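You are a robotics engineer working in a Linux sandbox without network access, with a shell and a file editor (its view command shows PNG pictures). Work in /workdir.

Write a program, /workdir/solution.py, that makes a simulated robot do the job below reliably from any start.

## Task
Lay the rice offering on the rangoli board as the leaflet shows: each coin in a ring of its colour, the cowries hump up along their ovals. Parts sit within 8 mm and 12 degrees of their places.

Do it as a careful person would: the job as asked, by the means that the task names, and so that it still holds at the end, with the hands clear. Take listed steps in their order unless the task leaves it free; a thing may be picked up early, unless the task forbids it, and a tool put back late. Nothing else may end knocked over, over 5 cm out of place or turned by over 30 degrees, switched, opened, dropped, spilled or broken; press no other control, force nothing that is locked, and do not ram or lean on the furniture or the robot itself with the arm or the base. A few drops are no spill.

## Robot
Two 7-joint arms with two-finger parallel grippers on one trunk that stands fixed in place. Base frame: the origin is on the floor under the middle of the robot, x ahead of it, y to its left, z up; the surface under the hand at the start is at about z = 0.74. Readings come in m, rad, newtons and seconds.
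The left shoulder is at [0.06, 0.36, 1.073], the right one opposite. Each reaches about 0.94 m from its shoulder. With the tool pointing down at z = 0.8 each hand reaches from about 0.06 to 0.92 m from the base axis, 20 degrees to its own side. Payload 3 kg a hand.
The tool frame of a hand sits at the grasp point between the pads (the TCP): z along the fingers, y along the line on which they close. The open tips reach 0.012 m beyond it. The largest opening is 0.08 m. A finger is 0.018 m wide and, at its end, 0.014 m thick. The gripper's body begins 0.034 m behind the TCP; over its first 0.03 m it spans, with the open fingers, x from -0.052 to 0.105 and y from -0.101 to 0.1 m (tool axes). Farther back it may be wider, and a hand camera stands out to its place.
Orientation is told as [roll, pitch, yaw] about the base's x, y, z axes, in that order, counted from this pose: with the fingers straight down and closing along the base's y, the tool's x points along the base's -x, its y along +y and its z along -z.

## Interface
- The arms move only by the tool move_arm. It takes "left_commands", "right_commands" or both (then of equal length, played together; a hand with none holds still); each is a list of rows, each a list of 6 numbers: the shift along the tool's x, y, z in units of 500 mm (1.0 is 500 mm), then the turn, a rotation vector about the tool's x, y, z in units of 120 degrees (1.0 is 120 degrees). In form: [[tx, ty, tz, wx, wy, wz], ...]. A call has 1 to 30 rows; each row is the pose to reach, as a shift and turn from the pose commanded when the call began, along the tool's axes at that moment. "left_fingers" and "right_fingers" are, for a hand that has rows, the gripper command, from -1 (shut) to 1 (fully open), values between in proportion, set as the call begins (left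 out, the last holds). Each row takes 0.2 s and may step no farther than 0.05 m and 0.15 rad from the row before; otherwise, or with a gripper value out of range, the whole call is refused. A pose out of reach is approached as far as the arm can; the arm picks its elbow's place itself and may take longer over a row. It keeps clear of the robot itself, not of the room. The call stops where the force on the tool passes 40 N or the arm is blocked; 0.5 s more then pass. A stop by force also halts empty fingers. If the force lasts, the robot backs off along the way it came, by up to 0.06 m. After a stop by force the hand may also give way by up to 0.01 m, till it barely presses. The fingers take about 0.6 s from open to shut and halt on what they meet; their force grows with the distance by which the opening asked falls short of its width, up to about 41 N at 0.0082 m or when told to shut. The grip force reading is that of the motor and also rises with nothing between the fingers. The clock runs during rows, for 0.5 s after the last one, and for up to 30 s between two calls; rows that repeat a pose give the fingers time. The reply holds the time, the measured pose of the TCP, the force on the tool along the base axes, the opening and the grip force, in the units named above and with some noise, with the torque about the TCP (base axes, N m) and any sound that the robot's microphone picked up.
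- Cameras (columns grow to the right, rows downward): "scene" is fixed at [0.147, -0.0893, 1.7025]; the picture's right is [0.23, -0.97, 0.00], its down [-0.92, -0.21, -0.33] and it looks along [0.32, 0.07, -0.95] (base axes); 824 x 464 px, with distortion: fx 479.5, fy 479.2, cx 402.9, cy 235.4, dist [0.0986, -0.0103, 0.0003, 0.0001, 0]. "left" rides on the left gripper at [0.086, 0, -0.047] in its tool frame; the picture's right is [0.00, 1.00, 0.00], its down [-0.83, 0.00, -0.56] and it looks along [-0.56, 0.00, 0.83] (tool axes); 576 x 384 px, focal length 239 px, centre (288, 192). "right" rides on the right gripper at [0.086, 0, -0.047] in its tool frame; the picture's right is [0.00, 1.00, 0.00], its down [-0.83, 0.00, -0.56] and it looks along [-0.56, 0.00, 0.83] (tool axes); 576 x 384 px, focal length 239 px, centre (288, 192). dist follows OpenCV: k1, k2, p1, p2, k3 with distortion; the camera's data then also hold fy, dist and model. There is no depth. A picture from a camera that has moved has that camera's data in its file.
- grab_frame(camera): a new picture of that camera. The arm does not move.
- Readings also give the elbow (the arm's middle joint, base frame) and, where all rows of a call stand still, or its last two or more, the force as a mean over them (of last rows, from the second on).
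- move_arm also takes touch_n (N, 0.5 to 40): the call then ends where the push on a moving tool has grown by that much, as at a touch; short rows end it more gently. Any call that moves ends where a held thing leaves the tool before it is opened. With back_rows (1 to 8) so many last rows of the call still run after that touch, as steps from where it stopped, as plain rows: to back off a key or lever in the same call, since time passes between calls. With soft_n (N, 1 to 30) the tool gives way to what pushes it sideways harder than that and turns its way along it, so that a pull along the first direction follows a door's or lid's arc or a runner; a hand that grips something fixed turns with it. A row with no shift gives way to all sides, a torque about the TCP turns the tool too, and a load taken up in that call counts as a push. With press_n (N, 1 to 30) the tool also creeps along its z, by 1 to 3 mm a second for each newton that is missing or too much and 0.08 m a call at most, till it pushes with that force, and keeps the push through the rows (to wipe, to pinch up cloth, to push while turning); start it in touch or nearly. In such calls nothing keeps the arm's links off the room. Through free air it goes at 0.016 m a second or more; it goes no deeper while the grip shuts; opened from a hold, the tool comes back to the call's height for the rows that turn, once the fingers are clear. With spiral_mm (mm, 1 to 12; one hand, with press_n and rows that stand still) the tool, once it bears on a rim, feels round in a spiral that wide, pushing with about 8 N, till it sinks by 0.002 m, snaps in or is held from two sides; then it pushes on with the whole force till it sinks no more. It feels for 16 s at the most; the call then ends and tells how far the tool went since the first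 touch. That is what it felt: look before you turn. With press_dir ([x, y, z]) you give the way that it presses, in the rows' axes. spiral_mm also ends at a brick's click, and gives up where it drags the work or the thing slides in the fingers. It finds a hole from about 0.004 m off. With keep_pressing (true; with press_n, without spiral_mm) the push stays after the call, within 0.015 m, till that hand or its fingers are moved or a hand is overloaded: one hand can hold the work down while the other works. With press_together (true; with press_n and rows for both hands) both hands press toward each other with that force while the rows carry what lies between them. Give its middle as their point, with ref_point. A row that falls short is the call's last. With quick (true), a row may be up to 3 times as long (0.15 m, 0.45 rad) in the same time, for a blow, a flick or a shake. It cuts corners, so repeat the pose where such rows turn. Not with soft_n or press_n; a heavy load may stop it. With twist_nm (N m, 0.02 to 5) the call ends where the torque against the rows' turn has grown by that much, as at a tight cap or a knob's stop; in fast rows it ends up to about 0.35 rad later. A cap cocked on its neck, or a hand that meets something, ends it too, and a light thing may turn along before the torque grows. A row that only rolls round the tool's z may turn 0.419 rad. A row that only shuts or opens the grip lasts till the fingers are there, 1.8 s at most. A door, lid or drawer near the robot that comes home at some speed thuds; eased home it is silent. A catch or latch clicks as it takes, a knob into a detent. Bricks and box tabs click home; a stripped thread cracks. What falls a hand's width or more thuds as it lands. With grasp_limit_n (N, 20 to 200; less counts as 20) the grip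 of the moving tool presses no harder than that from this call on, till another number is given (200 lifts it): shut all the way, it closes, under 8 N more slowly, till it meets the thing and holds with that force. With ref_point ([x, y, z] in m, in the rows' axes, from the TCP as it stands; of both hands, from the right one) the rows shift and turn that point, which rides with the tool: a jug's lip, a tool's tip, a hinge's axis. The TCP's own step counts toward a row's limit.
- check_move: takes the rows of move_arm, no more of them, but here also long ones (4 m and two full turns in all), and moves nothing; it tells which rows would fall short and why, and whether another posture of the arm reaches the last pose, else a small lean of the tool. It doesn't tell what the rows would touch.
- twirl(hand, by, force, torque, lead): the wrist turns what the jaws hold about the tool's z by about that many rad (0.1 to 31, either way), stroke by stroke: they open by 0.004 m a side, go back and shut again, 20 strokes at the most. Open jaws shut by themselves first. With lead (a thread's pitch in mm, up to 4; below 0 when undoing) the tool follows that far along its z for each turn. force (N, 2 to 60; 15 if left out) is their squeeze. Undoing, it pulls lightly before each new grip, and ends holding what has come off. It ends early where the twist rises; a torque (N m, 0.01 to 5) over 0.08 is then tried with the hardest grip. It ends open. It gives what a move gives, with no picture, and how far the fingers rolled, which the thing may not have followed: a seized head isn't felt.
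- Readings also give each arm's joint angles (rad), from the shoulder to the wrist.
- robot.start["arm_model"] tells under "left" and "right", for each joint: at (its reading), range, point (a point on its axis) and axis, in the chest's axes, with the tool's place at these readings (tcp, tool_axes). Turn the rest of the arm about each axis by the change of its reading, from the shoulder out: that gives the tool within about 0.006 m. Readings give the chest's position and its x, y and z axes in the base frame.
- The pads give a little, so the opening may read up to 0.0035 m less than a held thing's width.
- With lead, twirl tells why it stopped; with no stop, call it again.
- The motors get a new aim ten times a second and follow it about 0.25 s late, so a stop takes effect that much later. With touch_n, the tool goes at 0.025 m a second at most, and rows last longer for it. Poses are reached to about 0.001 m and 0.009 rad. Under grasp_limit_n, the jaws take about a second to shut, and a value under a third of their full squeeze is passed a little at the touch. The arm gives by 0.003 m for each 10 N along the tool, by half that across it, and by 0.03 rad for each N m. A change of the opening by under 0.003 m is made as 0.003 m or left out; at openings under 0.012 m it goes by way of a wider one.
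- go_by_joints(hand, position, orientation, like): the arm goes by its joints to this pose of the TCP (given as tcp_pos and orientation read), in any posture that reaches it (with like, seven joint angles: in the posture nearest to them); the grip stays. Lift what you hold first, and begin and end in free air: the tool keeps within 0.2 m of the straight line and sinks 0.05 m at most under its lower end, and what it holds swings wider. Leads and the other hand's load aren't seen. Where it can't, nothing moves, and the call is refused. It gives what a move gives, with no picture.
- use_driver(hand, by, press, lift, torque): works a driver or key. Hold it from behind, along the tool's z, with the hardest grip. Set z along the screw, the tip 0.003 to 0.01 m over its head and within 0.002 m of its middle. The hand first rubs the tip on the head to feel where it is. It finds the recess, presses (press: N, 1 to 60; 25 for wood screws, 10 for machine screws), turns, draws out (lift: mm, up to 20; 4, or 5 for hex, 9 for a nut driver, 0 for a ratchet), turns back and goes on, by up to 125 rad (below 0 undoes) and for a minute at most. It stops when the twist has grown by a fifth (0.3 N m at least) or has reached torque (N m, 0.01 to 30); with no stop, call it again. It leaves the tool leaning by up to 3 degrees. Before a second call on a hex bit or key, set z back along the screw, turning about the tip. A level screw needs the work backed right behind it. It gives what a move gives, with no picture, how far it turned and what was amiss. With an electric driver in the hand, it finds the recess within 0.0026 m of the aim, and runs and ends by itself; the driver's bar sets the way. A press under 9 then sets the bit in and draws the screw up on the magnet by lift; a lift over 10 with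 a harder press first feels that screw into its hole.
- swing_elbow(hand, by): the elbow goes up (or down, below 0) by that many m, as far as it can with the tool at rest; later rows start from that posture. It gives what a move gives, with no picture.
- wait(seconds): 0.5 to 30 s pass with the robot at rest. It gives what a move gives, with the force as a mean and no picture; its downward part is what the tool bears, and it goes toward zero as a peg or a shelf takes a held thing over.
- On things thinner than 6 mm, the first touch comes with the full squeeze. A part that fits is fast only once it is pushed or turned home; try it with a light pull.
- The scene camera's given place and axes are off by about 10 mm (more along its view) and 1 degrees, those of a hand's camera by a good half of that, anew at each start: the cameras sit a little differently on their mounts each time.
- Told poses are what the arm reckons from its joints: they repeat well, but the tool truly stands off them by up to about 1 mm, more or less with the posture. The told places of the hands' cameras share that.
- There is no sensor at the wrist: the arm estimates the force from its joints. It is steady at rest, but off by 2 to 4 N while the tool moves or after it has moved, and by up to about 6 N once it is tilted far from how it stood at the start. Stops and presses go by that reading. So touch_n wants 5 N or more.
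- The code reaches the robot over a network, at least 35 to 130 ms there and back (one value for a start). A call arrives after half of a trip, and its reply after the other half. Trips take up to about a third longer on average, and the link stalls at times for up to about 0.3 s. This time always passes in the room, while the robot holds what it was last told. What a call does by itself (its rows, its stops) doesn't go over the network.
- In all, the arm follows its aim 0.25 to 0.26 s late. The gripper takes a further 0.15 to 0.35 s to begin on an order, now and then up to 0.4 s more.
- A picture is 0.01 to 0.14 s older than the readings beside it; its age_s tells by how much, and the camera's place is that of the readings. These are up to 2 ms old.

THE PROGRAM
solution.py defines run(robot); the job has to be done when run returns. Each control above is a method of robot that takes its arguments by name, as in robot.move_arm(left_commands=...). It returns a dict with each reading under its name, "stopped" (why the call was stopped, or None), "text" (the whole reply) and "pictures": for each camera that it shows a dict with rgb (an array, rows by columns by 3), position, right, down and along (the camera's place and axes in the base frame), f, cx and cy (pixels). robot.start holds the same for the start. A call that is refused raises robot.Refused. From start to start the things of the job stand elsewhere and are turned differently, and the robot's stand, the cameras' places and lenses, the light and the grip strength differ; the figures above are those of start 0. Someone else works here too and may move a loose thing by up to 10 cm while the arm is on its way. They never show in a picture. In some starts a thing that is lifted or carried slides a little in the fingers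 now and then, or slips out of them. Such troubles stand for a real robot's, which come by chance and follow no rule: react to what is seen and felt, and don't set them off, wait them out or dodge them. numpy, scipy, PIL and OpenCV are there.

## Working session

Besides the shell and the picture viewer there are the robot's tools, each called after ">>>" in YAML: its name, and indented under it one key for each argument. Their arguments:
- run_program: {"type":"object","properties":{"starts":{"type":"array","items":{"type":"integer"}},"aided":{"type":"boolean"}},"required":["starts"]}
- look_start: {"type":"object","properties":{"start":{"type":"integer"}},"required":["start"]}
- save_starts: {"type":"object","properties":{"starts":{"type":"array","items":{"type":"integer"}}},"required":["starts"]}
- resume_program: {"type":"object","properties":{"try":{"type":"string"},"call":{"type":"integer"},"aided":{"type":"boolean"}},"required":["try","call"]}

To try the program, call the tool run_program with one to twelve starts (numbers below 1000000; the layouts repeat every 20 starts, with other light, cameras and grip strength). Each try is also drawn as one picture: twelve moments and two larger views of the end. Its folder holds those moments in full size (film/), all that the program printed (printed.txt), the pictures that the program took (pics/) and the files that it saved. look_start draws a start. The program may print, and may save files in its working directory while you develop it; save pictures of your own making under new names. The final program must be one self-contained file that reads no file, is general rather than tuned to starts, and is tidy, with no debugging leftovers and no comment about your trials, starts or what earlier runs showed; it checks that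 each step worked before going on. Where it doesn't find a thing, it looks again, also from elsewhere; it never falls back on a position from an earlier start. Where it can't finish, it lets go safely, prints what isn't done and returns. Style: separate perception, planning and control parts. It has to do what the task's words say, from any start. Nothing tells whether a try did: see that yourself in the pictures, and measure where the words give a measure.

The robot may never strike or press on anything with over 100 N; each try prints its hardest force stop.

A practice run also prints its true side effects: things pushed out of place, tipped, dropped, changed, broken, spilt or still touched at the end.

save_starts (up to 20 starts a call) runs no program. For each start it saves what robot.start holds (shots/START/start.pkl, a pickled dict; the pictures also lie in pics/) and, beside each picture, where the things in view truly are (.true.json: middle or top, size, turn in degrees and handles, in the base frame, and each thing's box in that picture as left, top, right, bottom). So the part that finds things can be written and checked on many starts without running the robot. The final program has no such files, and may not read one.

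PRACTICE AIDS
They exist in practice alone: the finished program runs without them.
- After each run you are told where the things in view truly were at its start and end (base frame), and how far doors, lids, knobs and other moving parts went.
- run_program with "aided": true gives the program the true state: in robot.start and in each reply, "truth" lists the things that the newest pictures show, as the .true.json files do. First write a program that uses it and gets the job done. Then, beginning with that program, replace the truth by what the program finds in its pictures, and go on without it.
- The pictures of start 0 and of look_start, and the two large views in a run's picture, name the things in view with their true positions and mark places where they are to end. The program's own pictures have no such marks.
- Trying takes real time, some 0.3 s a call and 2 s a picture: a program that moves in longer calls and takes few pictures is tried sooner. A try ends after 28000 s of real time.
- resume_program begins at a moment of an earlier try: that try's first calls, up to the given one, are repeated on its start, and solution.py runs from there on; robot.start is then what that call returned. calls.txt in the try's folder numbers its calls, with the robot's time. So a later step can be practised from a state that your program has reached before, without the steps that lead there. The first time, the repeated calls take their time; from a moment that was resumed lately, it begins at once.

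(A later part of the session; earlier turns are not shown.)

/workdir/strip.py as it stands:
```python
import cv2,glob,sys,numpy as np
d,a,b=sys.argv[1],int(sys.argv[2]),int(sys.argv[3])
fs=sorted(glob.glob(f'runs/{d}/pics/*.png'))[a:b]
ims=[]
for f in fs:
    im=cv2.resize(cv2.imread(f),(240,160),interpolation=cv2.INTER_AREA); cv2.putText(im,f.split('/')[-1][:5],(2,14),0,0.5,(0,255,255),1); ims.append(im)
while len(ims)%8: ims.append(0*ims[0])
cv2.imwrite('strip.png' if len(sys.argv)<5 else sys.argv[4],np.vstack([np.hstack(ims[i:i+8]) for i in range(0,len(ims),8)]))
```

View /workdir/sheet046.png

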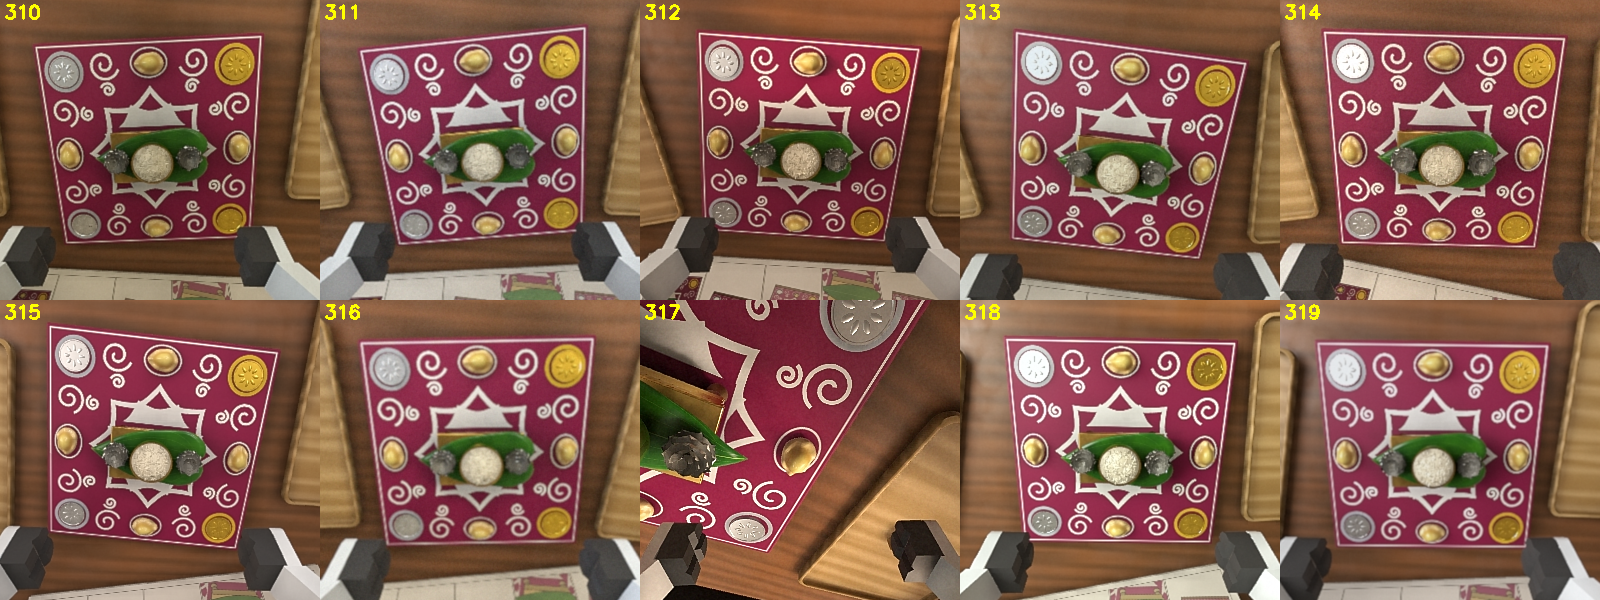

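View /workdir/strip317a.png

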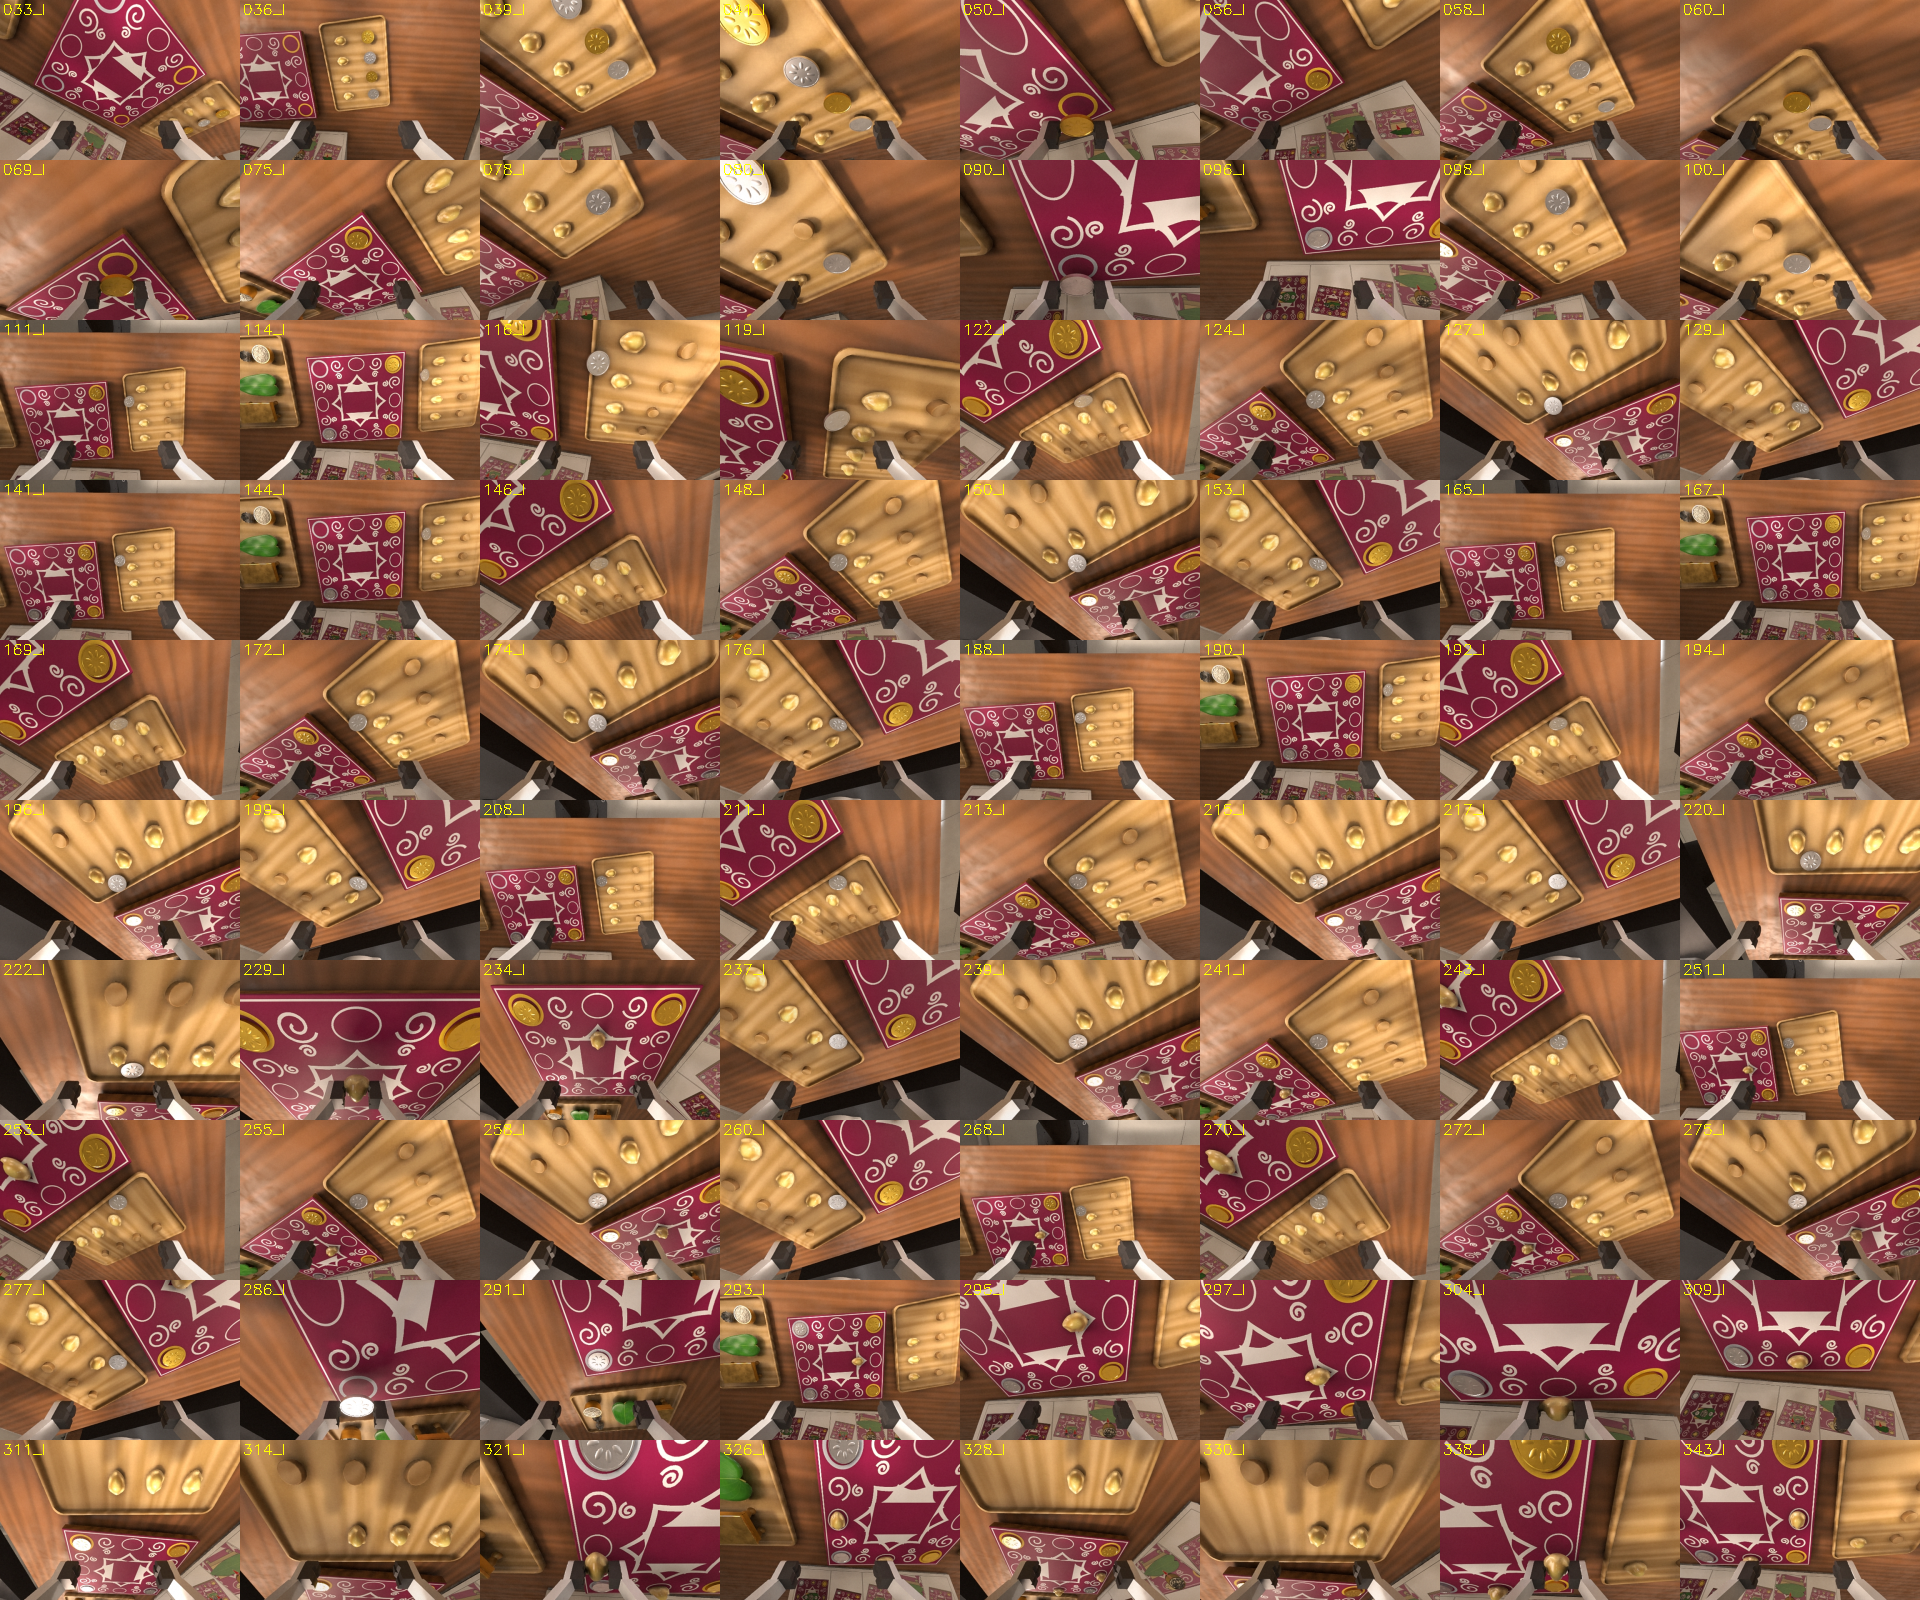

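```bash
cd /workdir && ls runs/046_start317/pics/*.png | tail -4 && python - <<'E'
import cv2,glob,numpy as np
fs=sorted(glob.glob('runs/046_start317/pics/*.png'))[-3:]
cv2.imwrite('end317.png',np.hstack([cv2.imread(f) for f in fs]))
E
cat > gaps.py <<'E'
# sequence of pictures per try with the number of calls between them, to spot recoveries
import glob,sys
for d in sys.argv[1:]:
    fs=[f.split('/')[-1][:5] for f in sorted(glob.glob(f'runs/{d}/pics/*.png'))][12:]
    print(d[-3:],len(fs)+12,' '.join(f.replace('_','') for f in fs))
E
python gaps.py 046_start316 046_start310 046_start311 046_start312 046_start313 046_start315 046_start318 046_start319
```

```text
runs/046_start317/pics/479_right.png
runs/046_start317/pics/481_right.png
runs/046_start317/pics/483_right.png
runs/046_start317/pics/485_right.png
316 65 039l 041l 050l 056l 059l 061l 070l 076l 079l 081l 091l 097l 099l 101l 111l 116l 119l 121l 129l 135l 137l 139l 147l 153l 155l 157l 165l 171l 173l 175l 183l 188l 192r 194r 202r 207r 209r 211r 220r 226r 229r 231r 238r 244r 246r 248r 257r 263r 266r 268r 278r 284r 286r
310 68 039l 041l 050l 056l 058l 060l 070l 076l 078l 080l 090l 096l 098l 101l 103l 105l 108l 119l 125l 127l 129l 137l 143l 146l 148l 157l 163l 165l 167l 175l 180l 183l 185l 192l 199l 202r 204r 212r 217r 219r 221r 230r 237r 239r 241r 249r 254r 257r 259r 268r 275r 277r 279r 289r 295r 297r
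311 81 039l 041l 050l 056l 058l 060l 069l 075l 077l 080l 090l 096l 098l 100l 110l 112l 115l 117l 119l 122l 133l 139l 141l 143l 146l 154l 160l 164l 166l 174l 179l 181l 183l 191l 196l 199l 201l 208l 214l 217r 219r 227r 232r 234r 236r 245r 252r 254r 256r 264r 269r 271r 273r 287r 289r 291r 293r 296r 298r 308r 314r 316r 321r 323r 325r 327r 344r 351r 353r
312 73 039l 041l 050l 056l 058l 061l 070l 076l 078l 080l 090l 096l 098l 100l 110l 115l 118l 120l 128l 134l 136l 138l 147l 154l 156l 158l 162l 164l 166l 168l 171l 173l 175l 183l 188l 191l 193l 195l 203l 208l 212r 214r 221r 227r 229r 231r 240r 246r 248r 250r 258r 263r 265r 267r 276r 283r 285r 287r 297r 303r 305r
313 73 040l 042l 051l 057l 059l 061l 070l 076l 079l 081l 091l 096l 099l 101l 111l 116l 119l 121l 129l 135l 137l 139l 147l 153l 155l 157l 165l 171l 173l 175l 178l 181l 183l 185l 188l 190l 192l 200l 205l 208l 211r 213r 221r 226r 228r 230r 238r 244r 246r 249r 256r 262r 264r 266r 275r 281r 283r 285r 295r 301r 304r
315 69 038l 040l 049l 055l 057l 059l 068l 074l 076l 079l 089l 095l 097l 099l 109l 114l 117l 119l 127l 134l 136l 138l 147l 153l 155l 157l 165l 172l 174l 176l 184l 189l 193r 195r 203r 208r 210r 212r 215r 218r 220r 222r 231r 238r 240r 242r 250r 255r 257r 259r 272r 279r 281r 283r 297r 303r 305r
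318 72 040l 042l 051l 057l 059l 061l 070l 076l 078l 081l 091l 096l 099l 101l 110l 116l 118l 120l 129l 135l 137l 139l 147l 153l 155l 157l 165l 171l 173l 175l 183l 188l 192r 194r 203r 208r 210r 212r 221r 227r 230r 232r 239r 245r 247r 249r 258r 264r 266r 268r 286r 288r 290r 292r 294r 296r 307r 314r 316r 318r
319 76 038l 040l 049l 055l 057l 060l 068l 074l 077l 079l 089l 095l 097l 099l 109l 114l 117l 119l 127l 133l 135l 137l 140l 142l 144l 147l 149l 151l 159l 166l 168l 170l 172l 180l 186l 188l 190l 198l 203l 207r 209r 217r 222r 224r 226r 229r 232r 234r 236r 245r 252r 255r 257r 265r 270r 272r 274r 283r 289r 291r 293r 303r 310r 312r
```

View /workdir/end317.png

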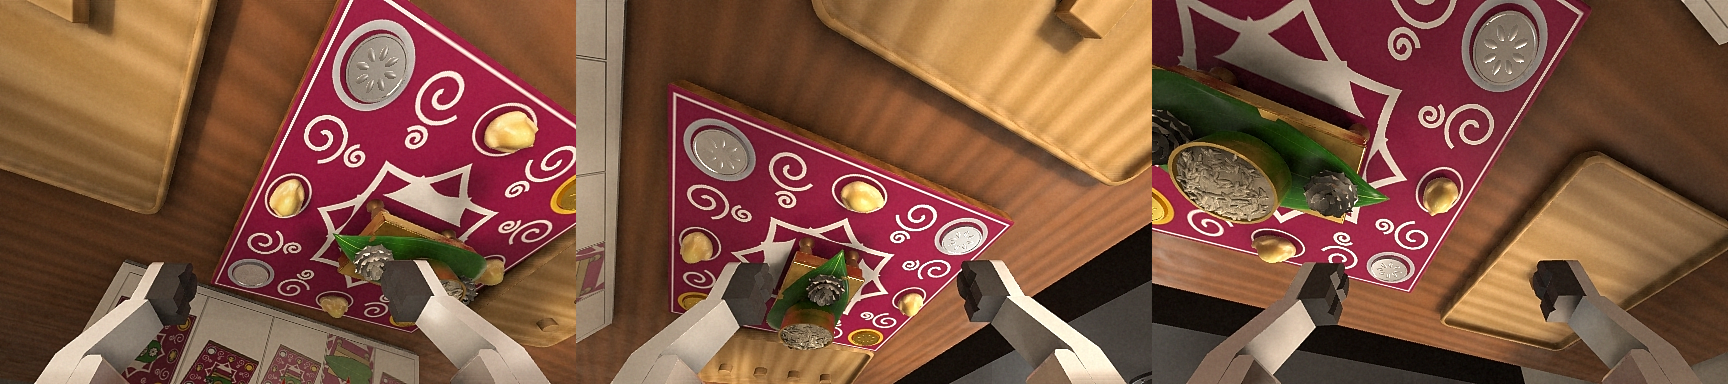

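```bash
cd /workdir && python - <<'E'
import cv2,glob,numpy as np
def pic(d,n):
    return glob.glob(f'runs/{d}/pics/{n:03d}_*.png')[0]
fs=sorted(glob.glob('runs/046_start317/pics/*.png'))
print(fs[-6:])
cv2.imwrite('end317.png',cv2.resize(cv2.imread(fs[-5])[40:340,110:470],None,fx=2,fy=2))
rows=[('046_start310',[98,101,103,105,108,119,125]),
('046_start311',[98,100,110,112,115,117,133]),
('046_start311',[271,273,287,289,291,296,308]),
('046_start312',[136,138,147,156,158,162,164]),
('046_start312',[166,168,171,173,175,183,188]),
('046_start313',[173,175,178,181,183,190,200]),
('046_start315',[210,212,215,218,220,222,231]),
('046_start318',[266,268,286,288,290,294,307]),
('046_start319',[135,137,140,142,144,149,159]),
('046_start319',[224,226,229,232,234,236,245])]
out=[]
for d,ns in rows:
    r=[]
    for n in ns:
        im=cv2.resize(cv2.imread(pic(d,n)),(270,180),interpolation=cv2.INTER_AREA); cv2.putText(im,f'{d[-3:]}/{n}',(2,14),0,0.5,(0,255,255),1); r.append(im)
    out.append(np.hstack(r))
cv2.imwrite('events.png',np.vstack(out))
E
```

```text
['runs/046_start317/pics/474_right.png', 'runs/046_start317/pics/477_right.png', 'runs/046_start317/pics/479_right.png', 'runs/046_start317/pics/481_right.png', 'runs/046_start317/pics/483_right.png', 'runs/046_start317/pics/485_right.png']
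```

View /workdir/end317.png

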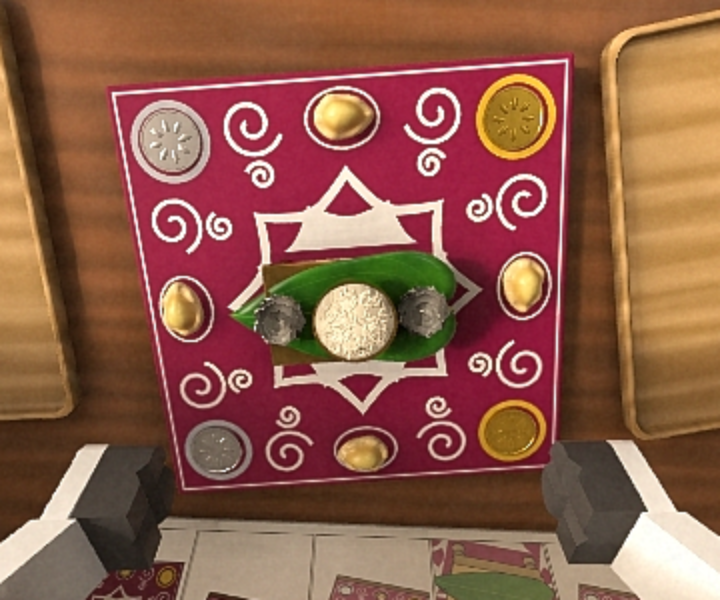

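View /workdir/events.png

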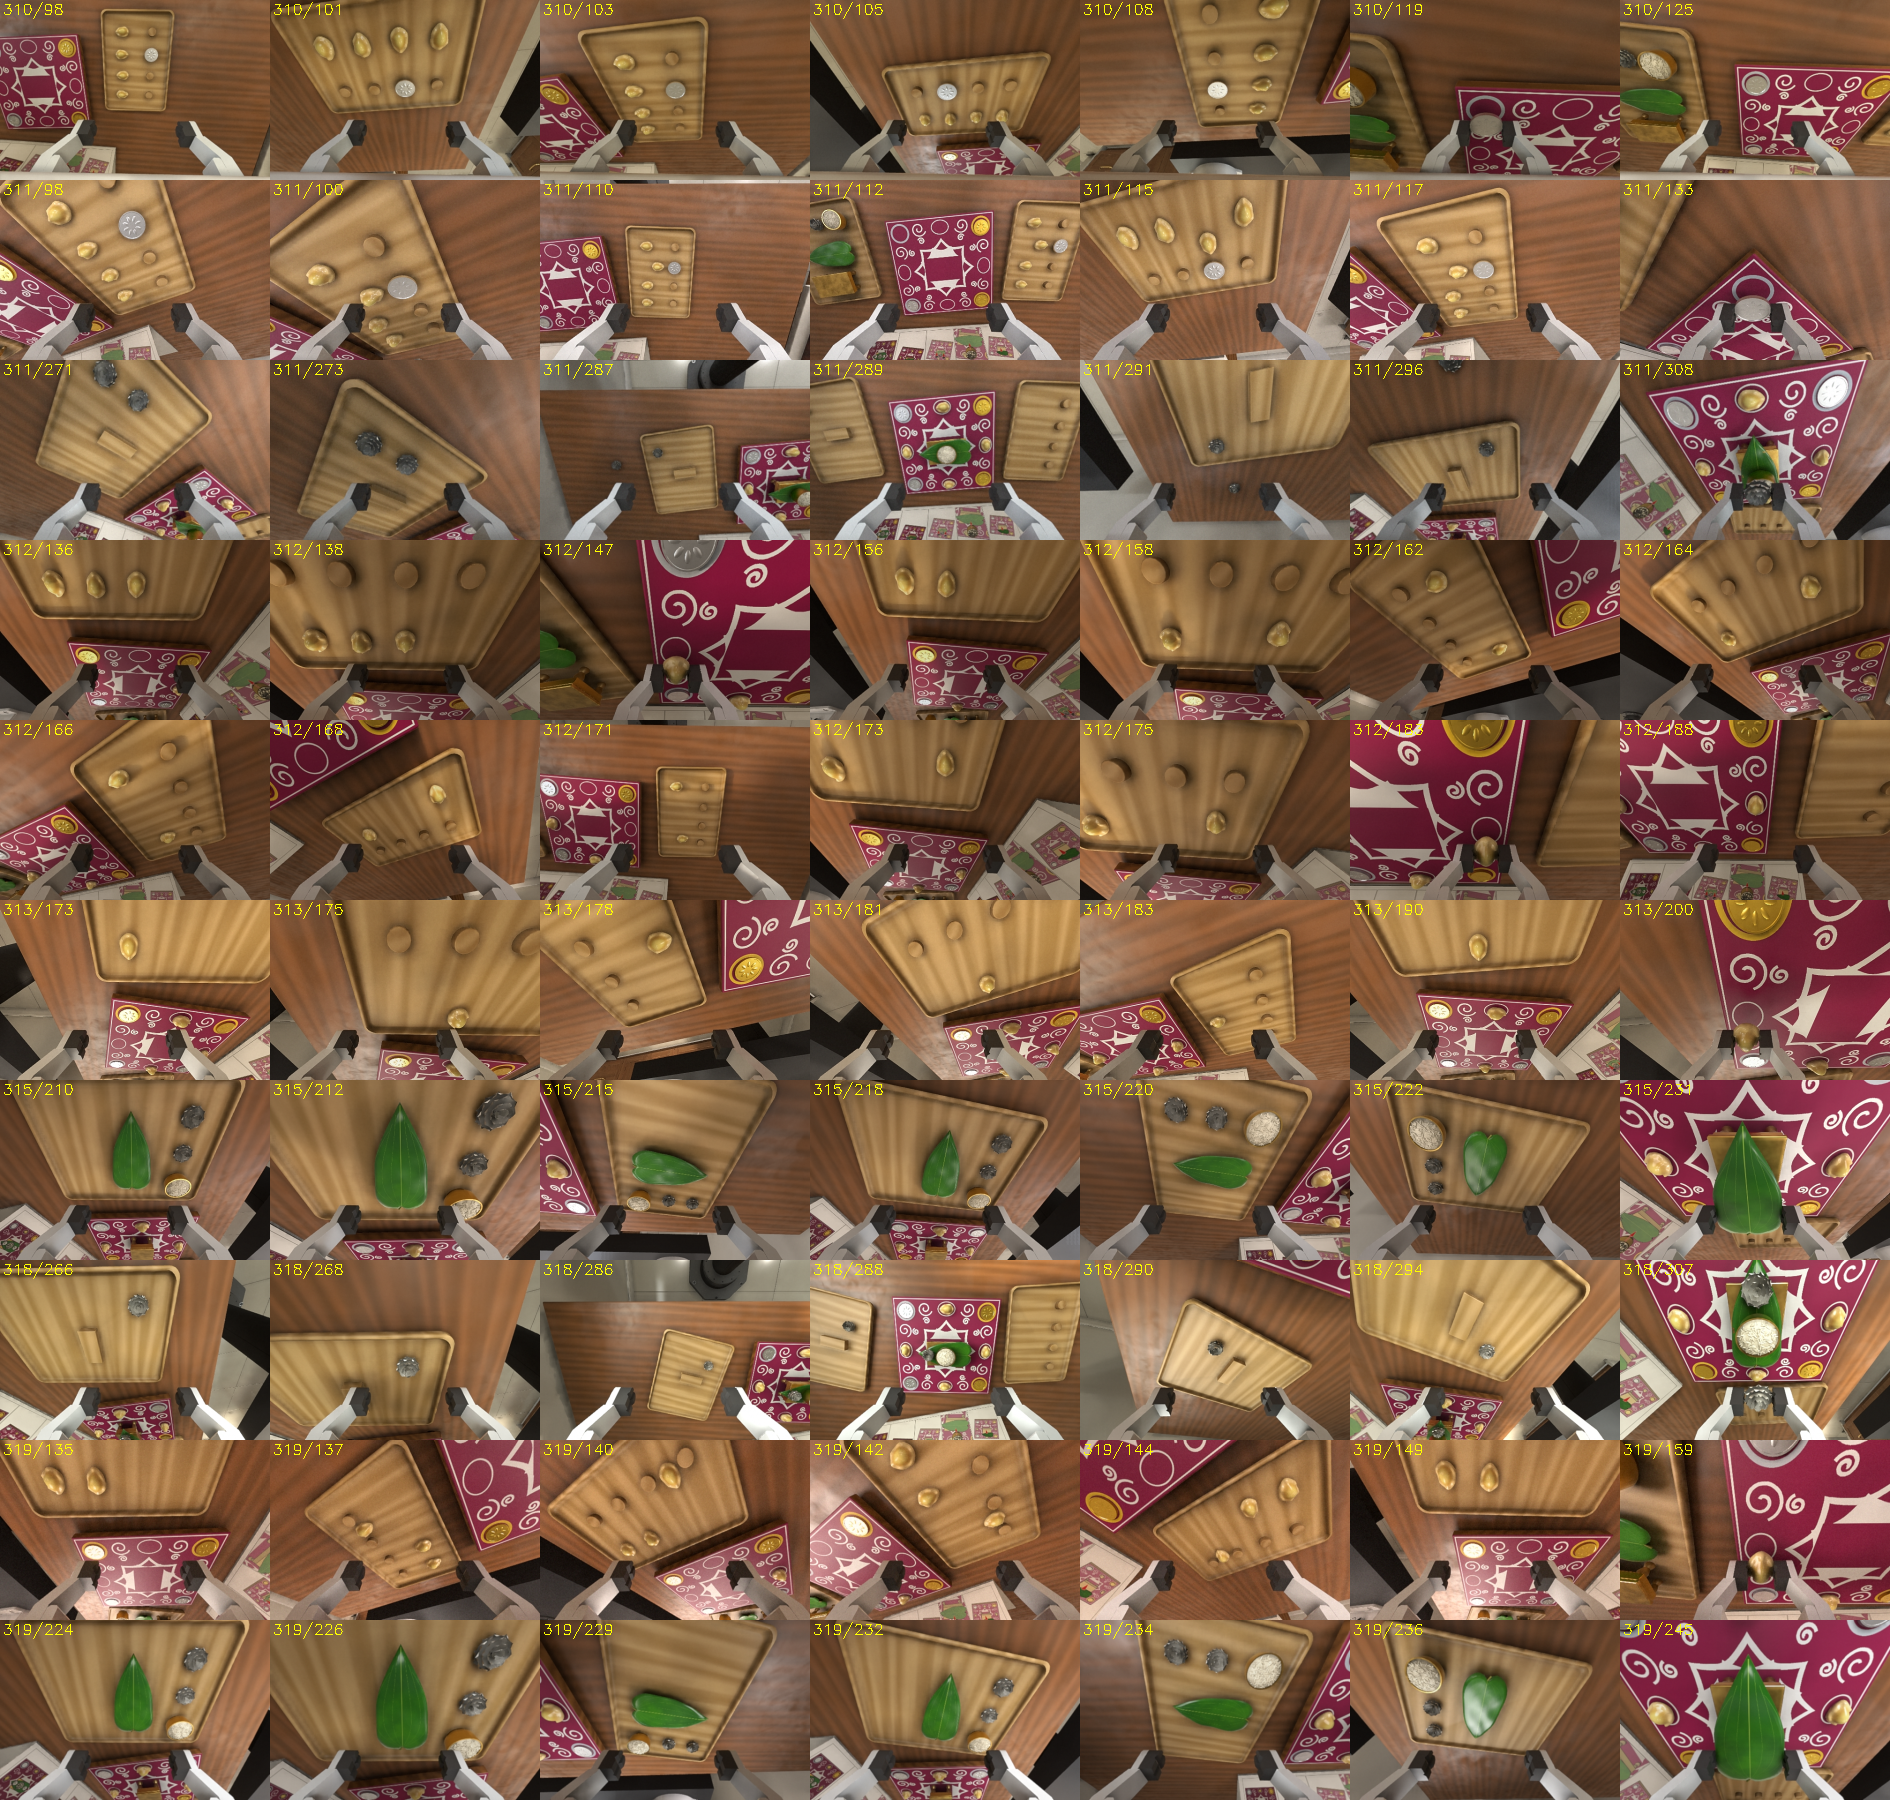

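```bash
cd /workdir && python gaps.py 045_start302 045_start303 045_start307; grep -nE "open\(|pickle|truth|imwrite|imread|time\.sleep|DEV|TODO|start [0-9]|trial" solution.py; grep -n "print(" solution.py; cmp solution.py runs/046_start319/solution.py && cmp solution.py runs/045_start300/solution.py && echo "solution.py is the tested file"; python strip.py 045_start303 12 68 strip303.png
```

```text
302 69 038l 040l 049l 055l 057l 059l 069l 075l 077l 079l 089l 095l 097l 100l 109l 115l 117l 119l 128l 133l 136l 138l 146l 152l 154l 156l 164l 170l 172l 174l 182l 187l 191r 193r 201r 206r 208r 210r 214r 216r 218r 220r 230r 236r 239r 241r 249r 254r 256r 258r 267r 274r 276r 278r 288r 294r 296r
303 68 039l 041l 051l 057l 059l 061l 070l 077l 079l 081l 091l 097l 099l 102l 104l 106l 109l 120l 126l 128l 130l 138l 144l 146l 148l 157l 163l 165l 167l 175l 180l 183l 185l 192l 199l 202r 204r 212r 217r 219r 222r 230r 237r 239r 241r 249r 254r 256r 258r 292r 299r 301r 303r 313r 319r 321r
307 65 039l 041l 050l 056l 058l 061l 070l 076l 078l 080l 091l 096l 099l 101l 111l 116l 119l 121l 129l 135l 137l 139l 148l 154l 156l 158l 166l 172l 174l 176l 184l 189l 193r 195r 202r 208r 210r 212r 221r 227r 229r 232r 239r 245r 247r 249r 281r 288r 290r 292r 319r 325r 327r
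1500:                    print(f"Postponed: {trouble}.")
1881:            print(f"Stopped: {trouble}.")
1883:    print("Not done: " + ", ".join(missing) + "." if missing else "The offering is laid.")
solution.py is the tested file
```

View /workdir/strip303.png

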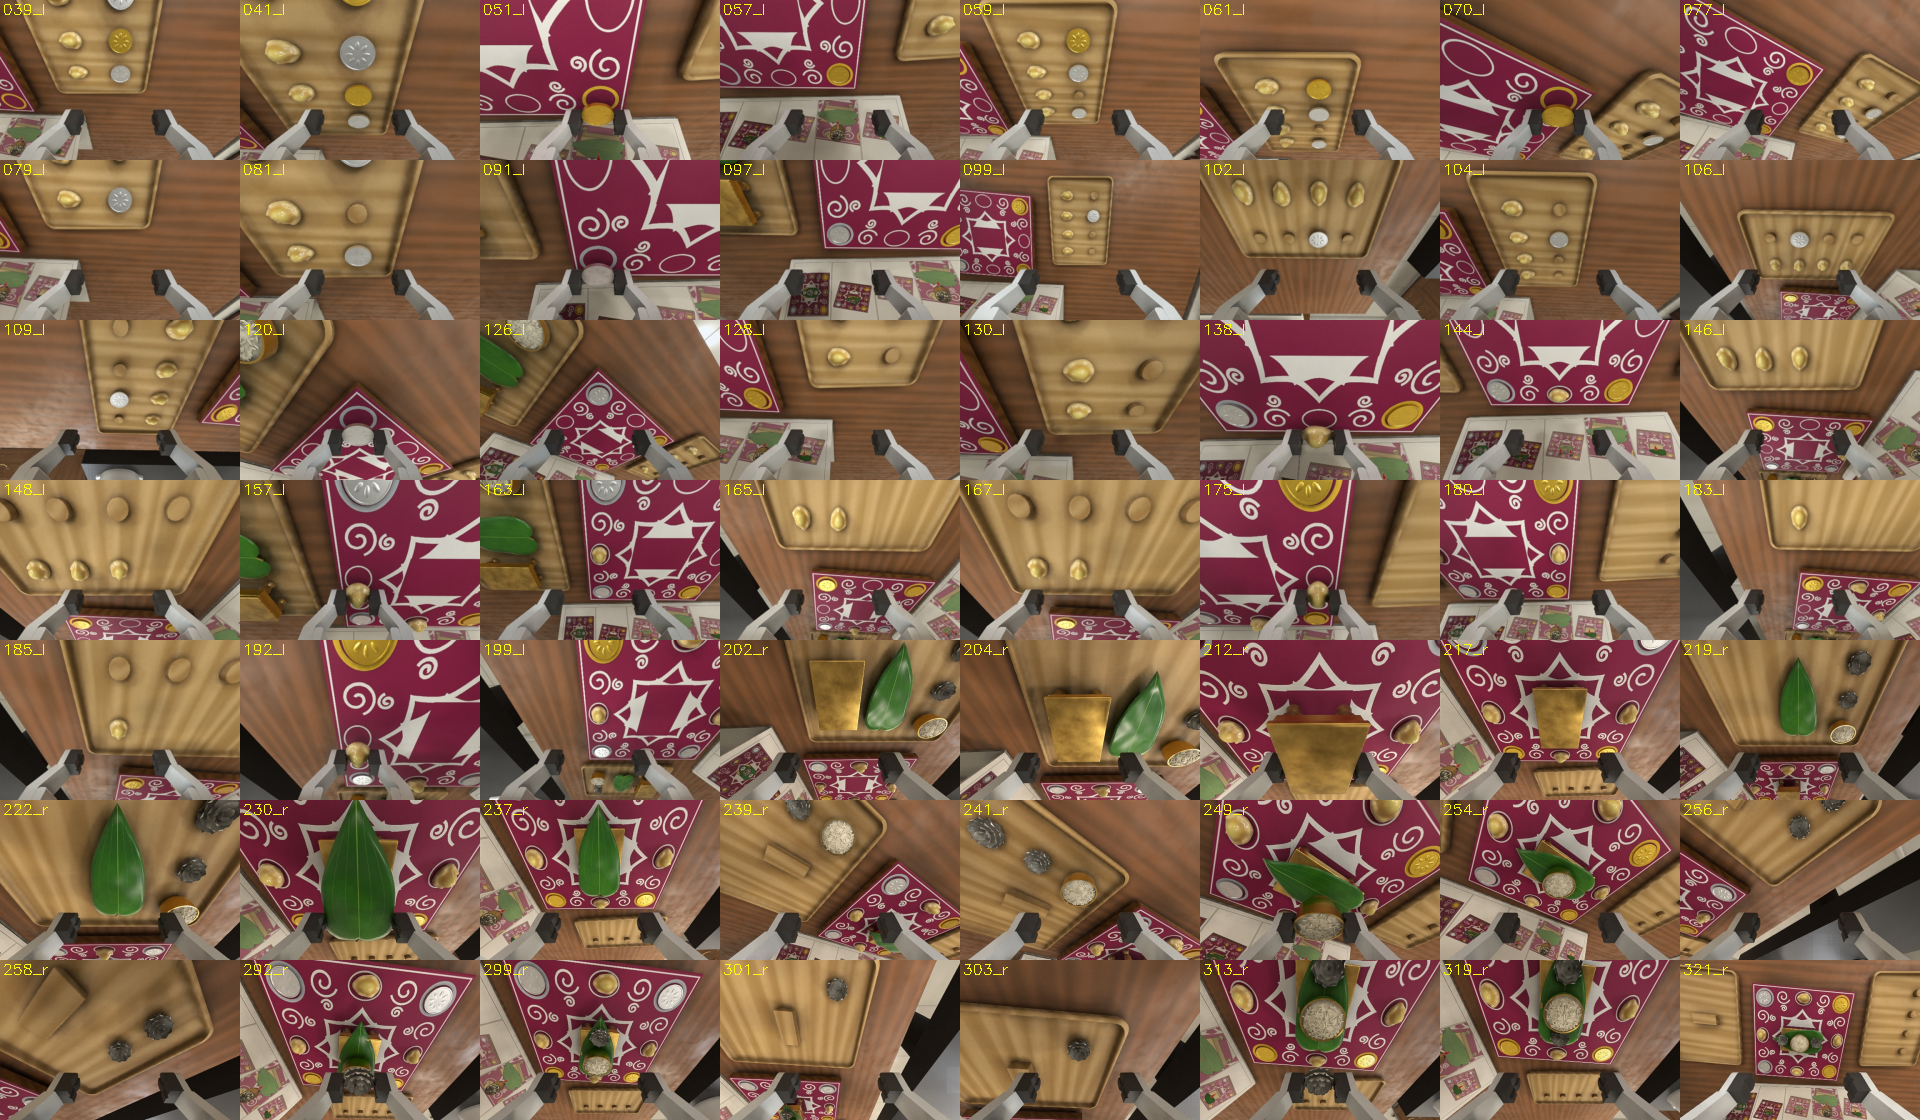

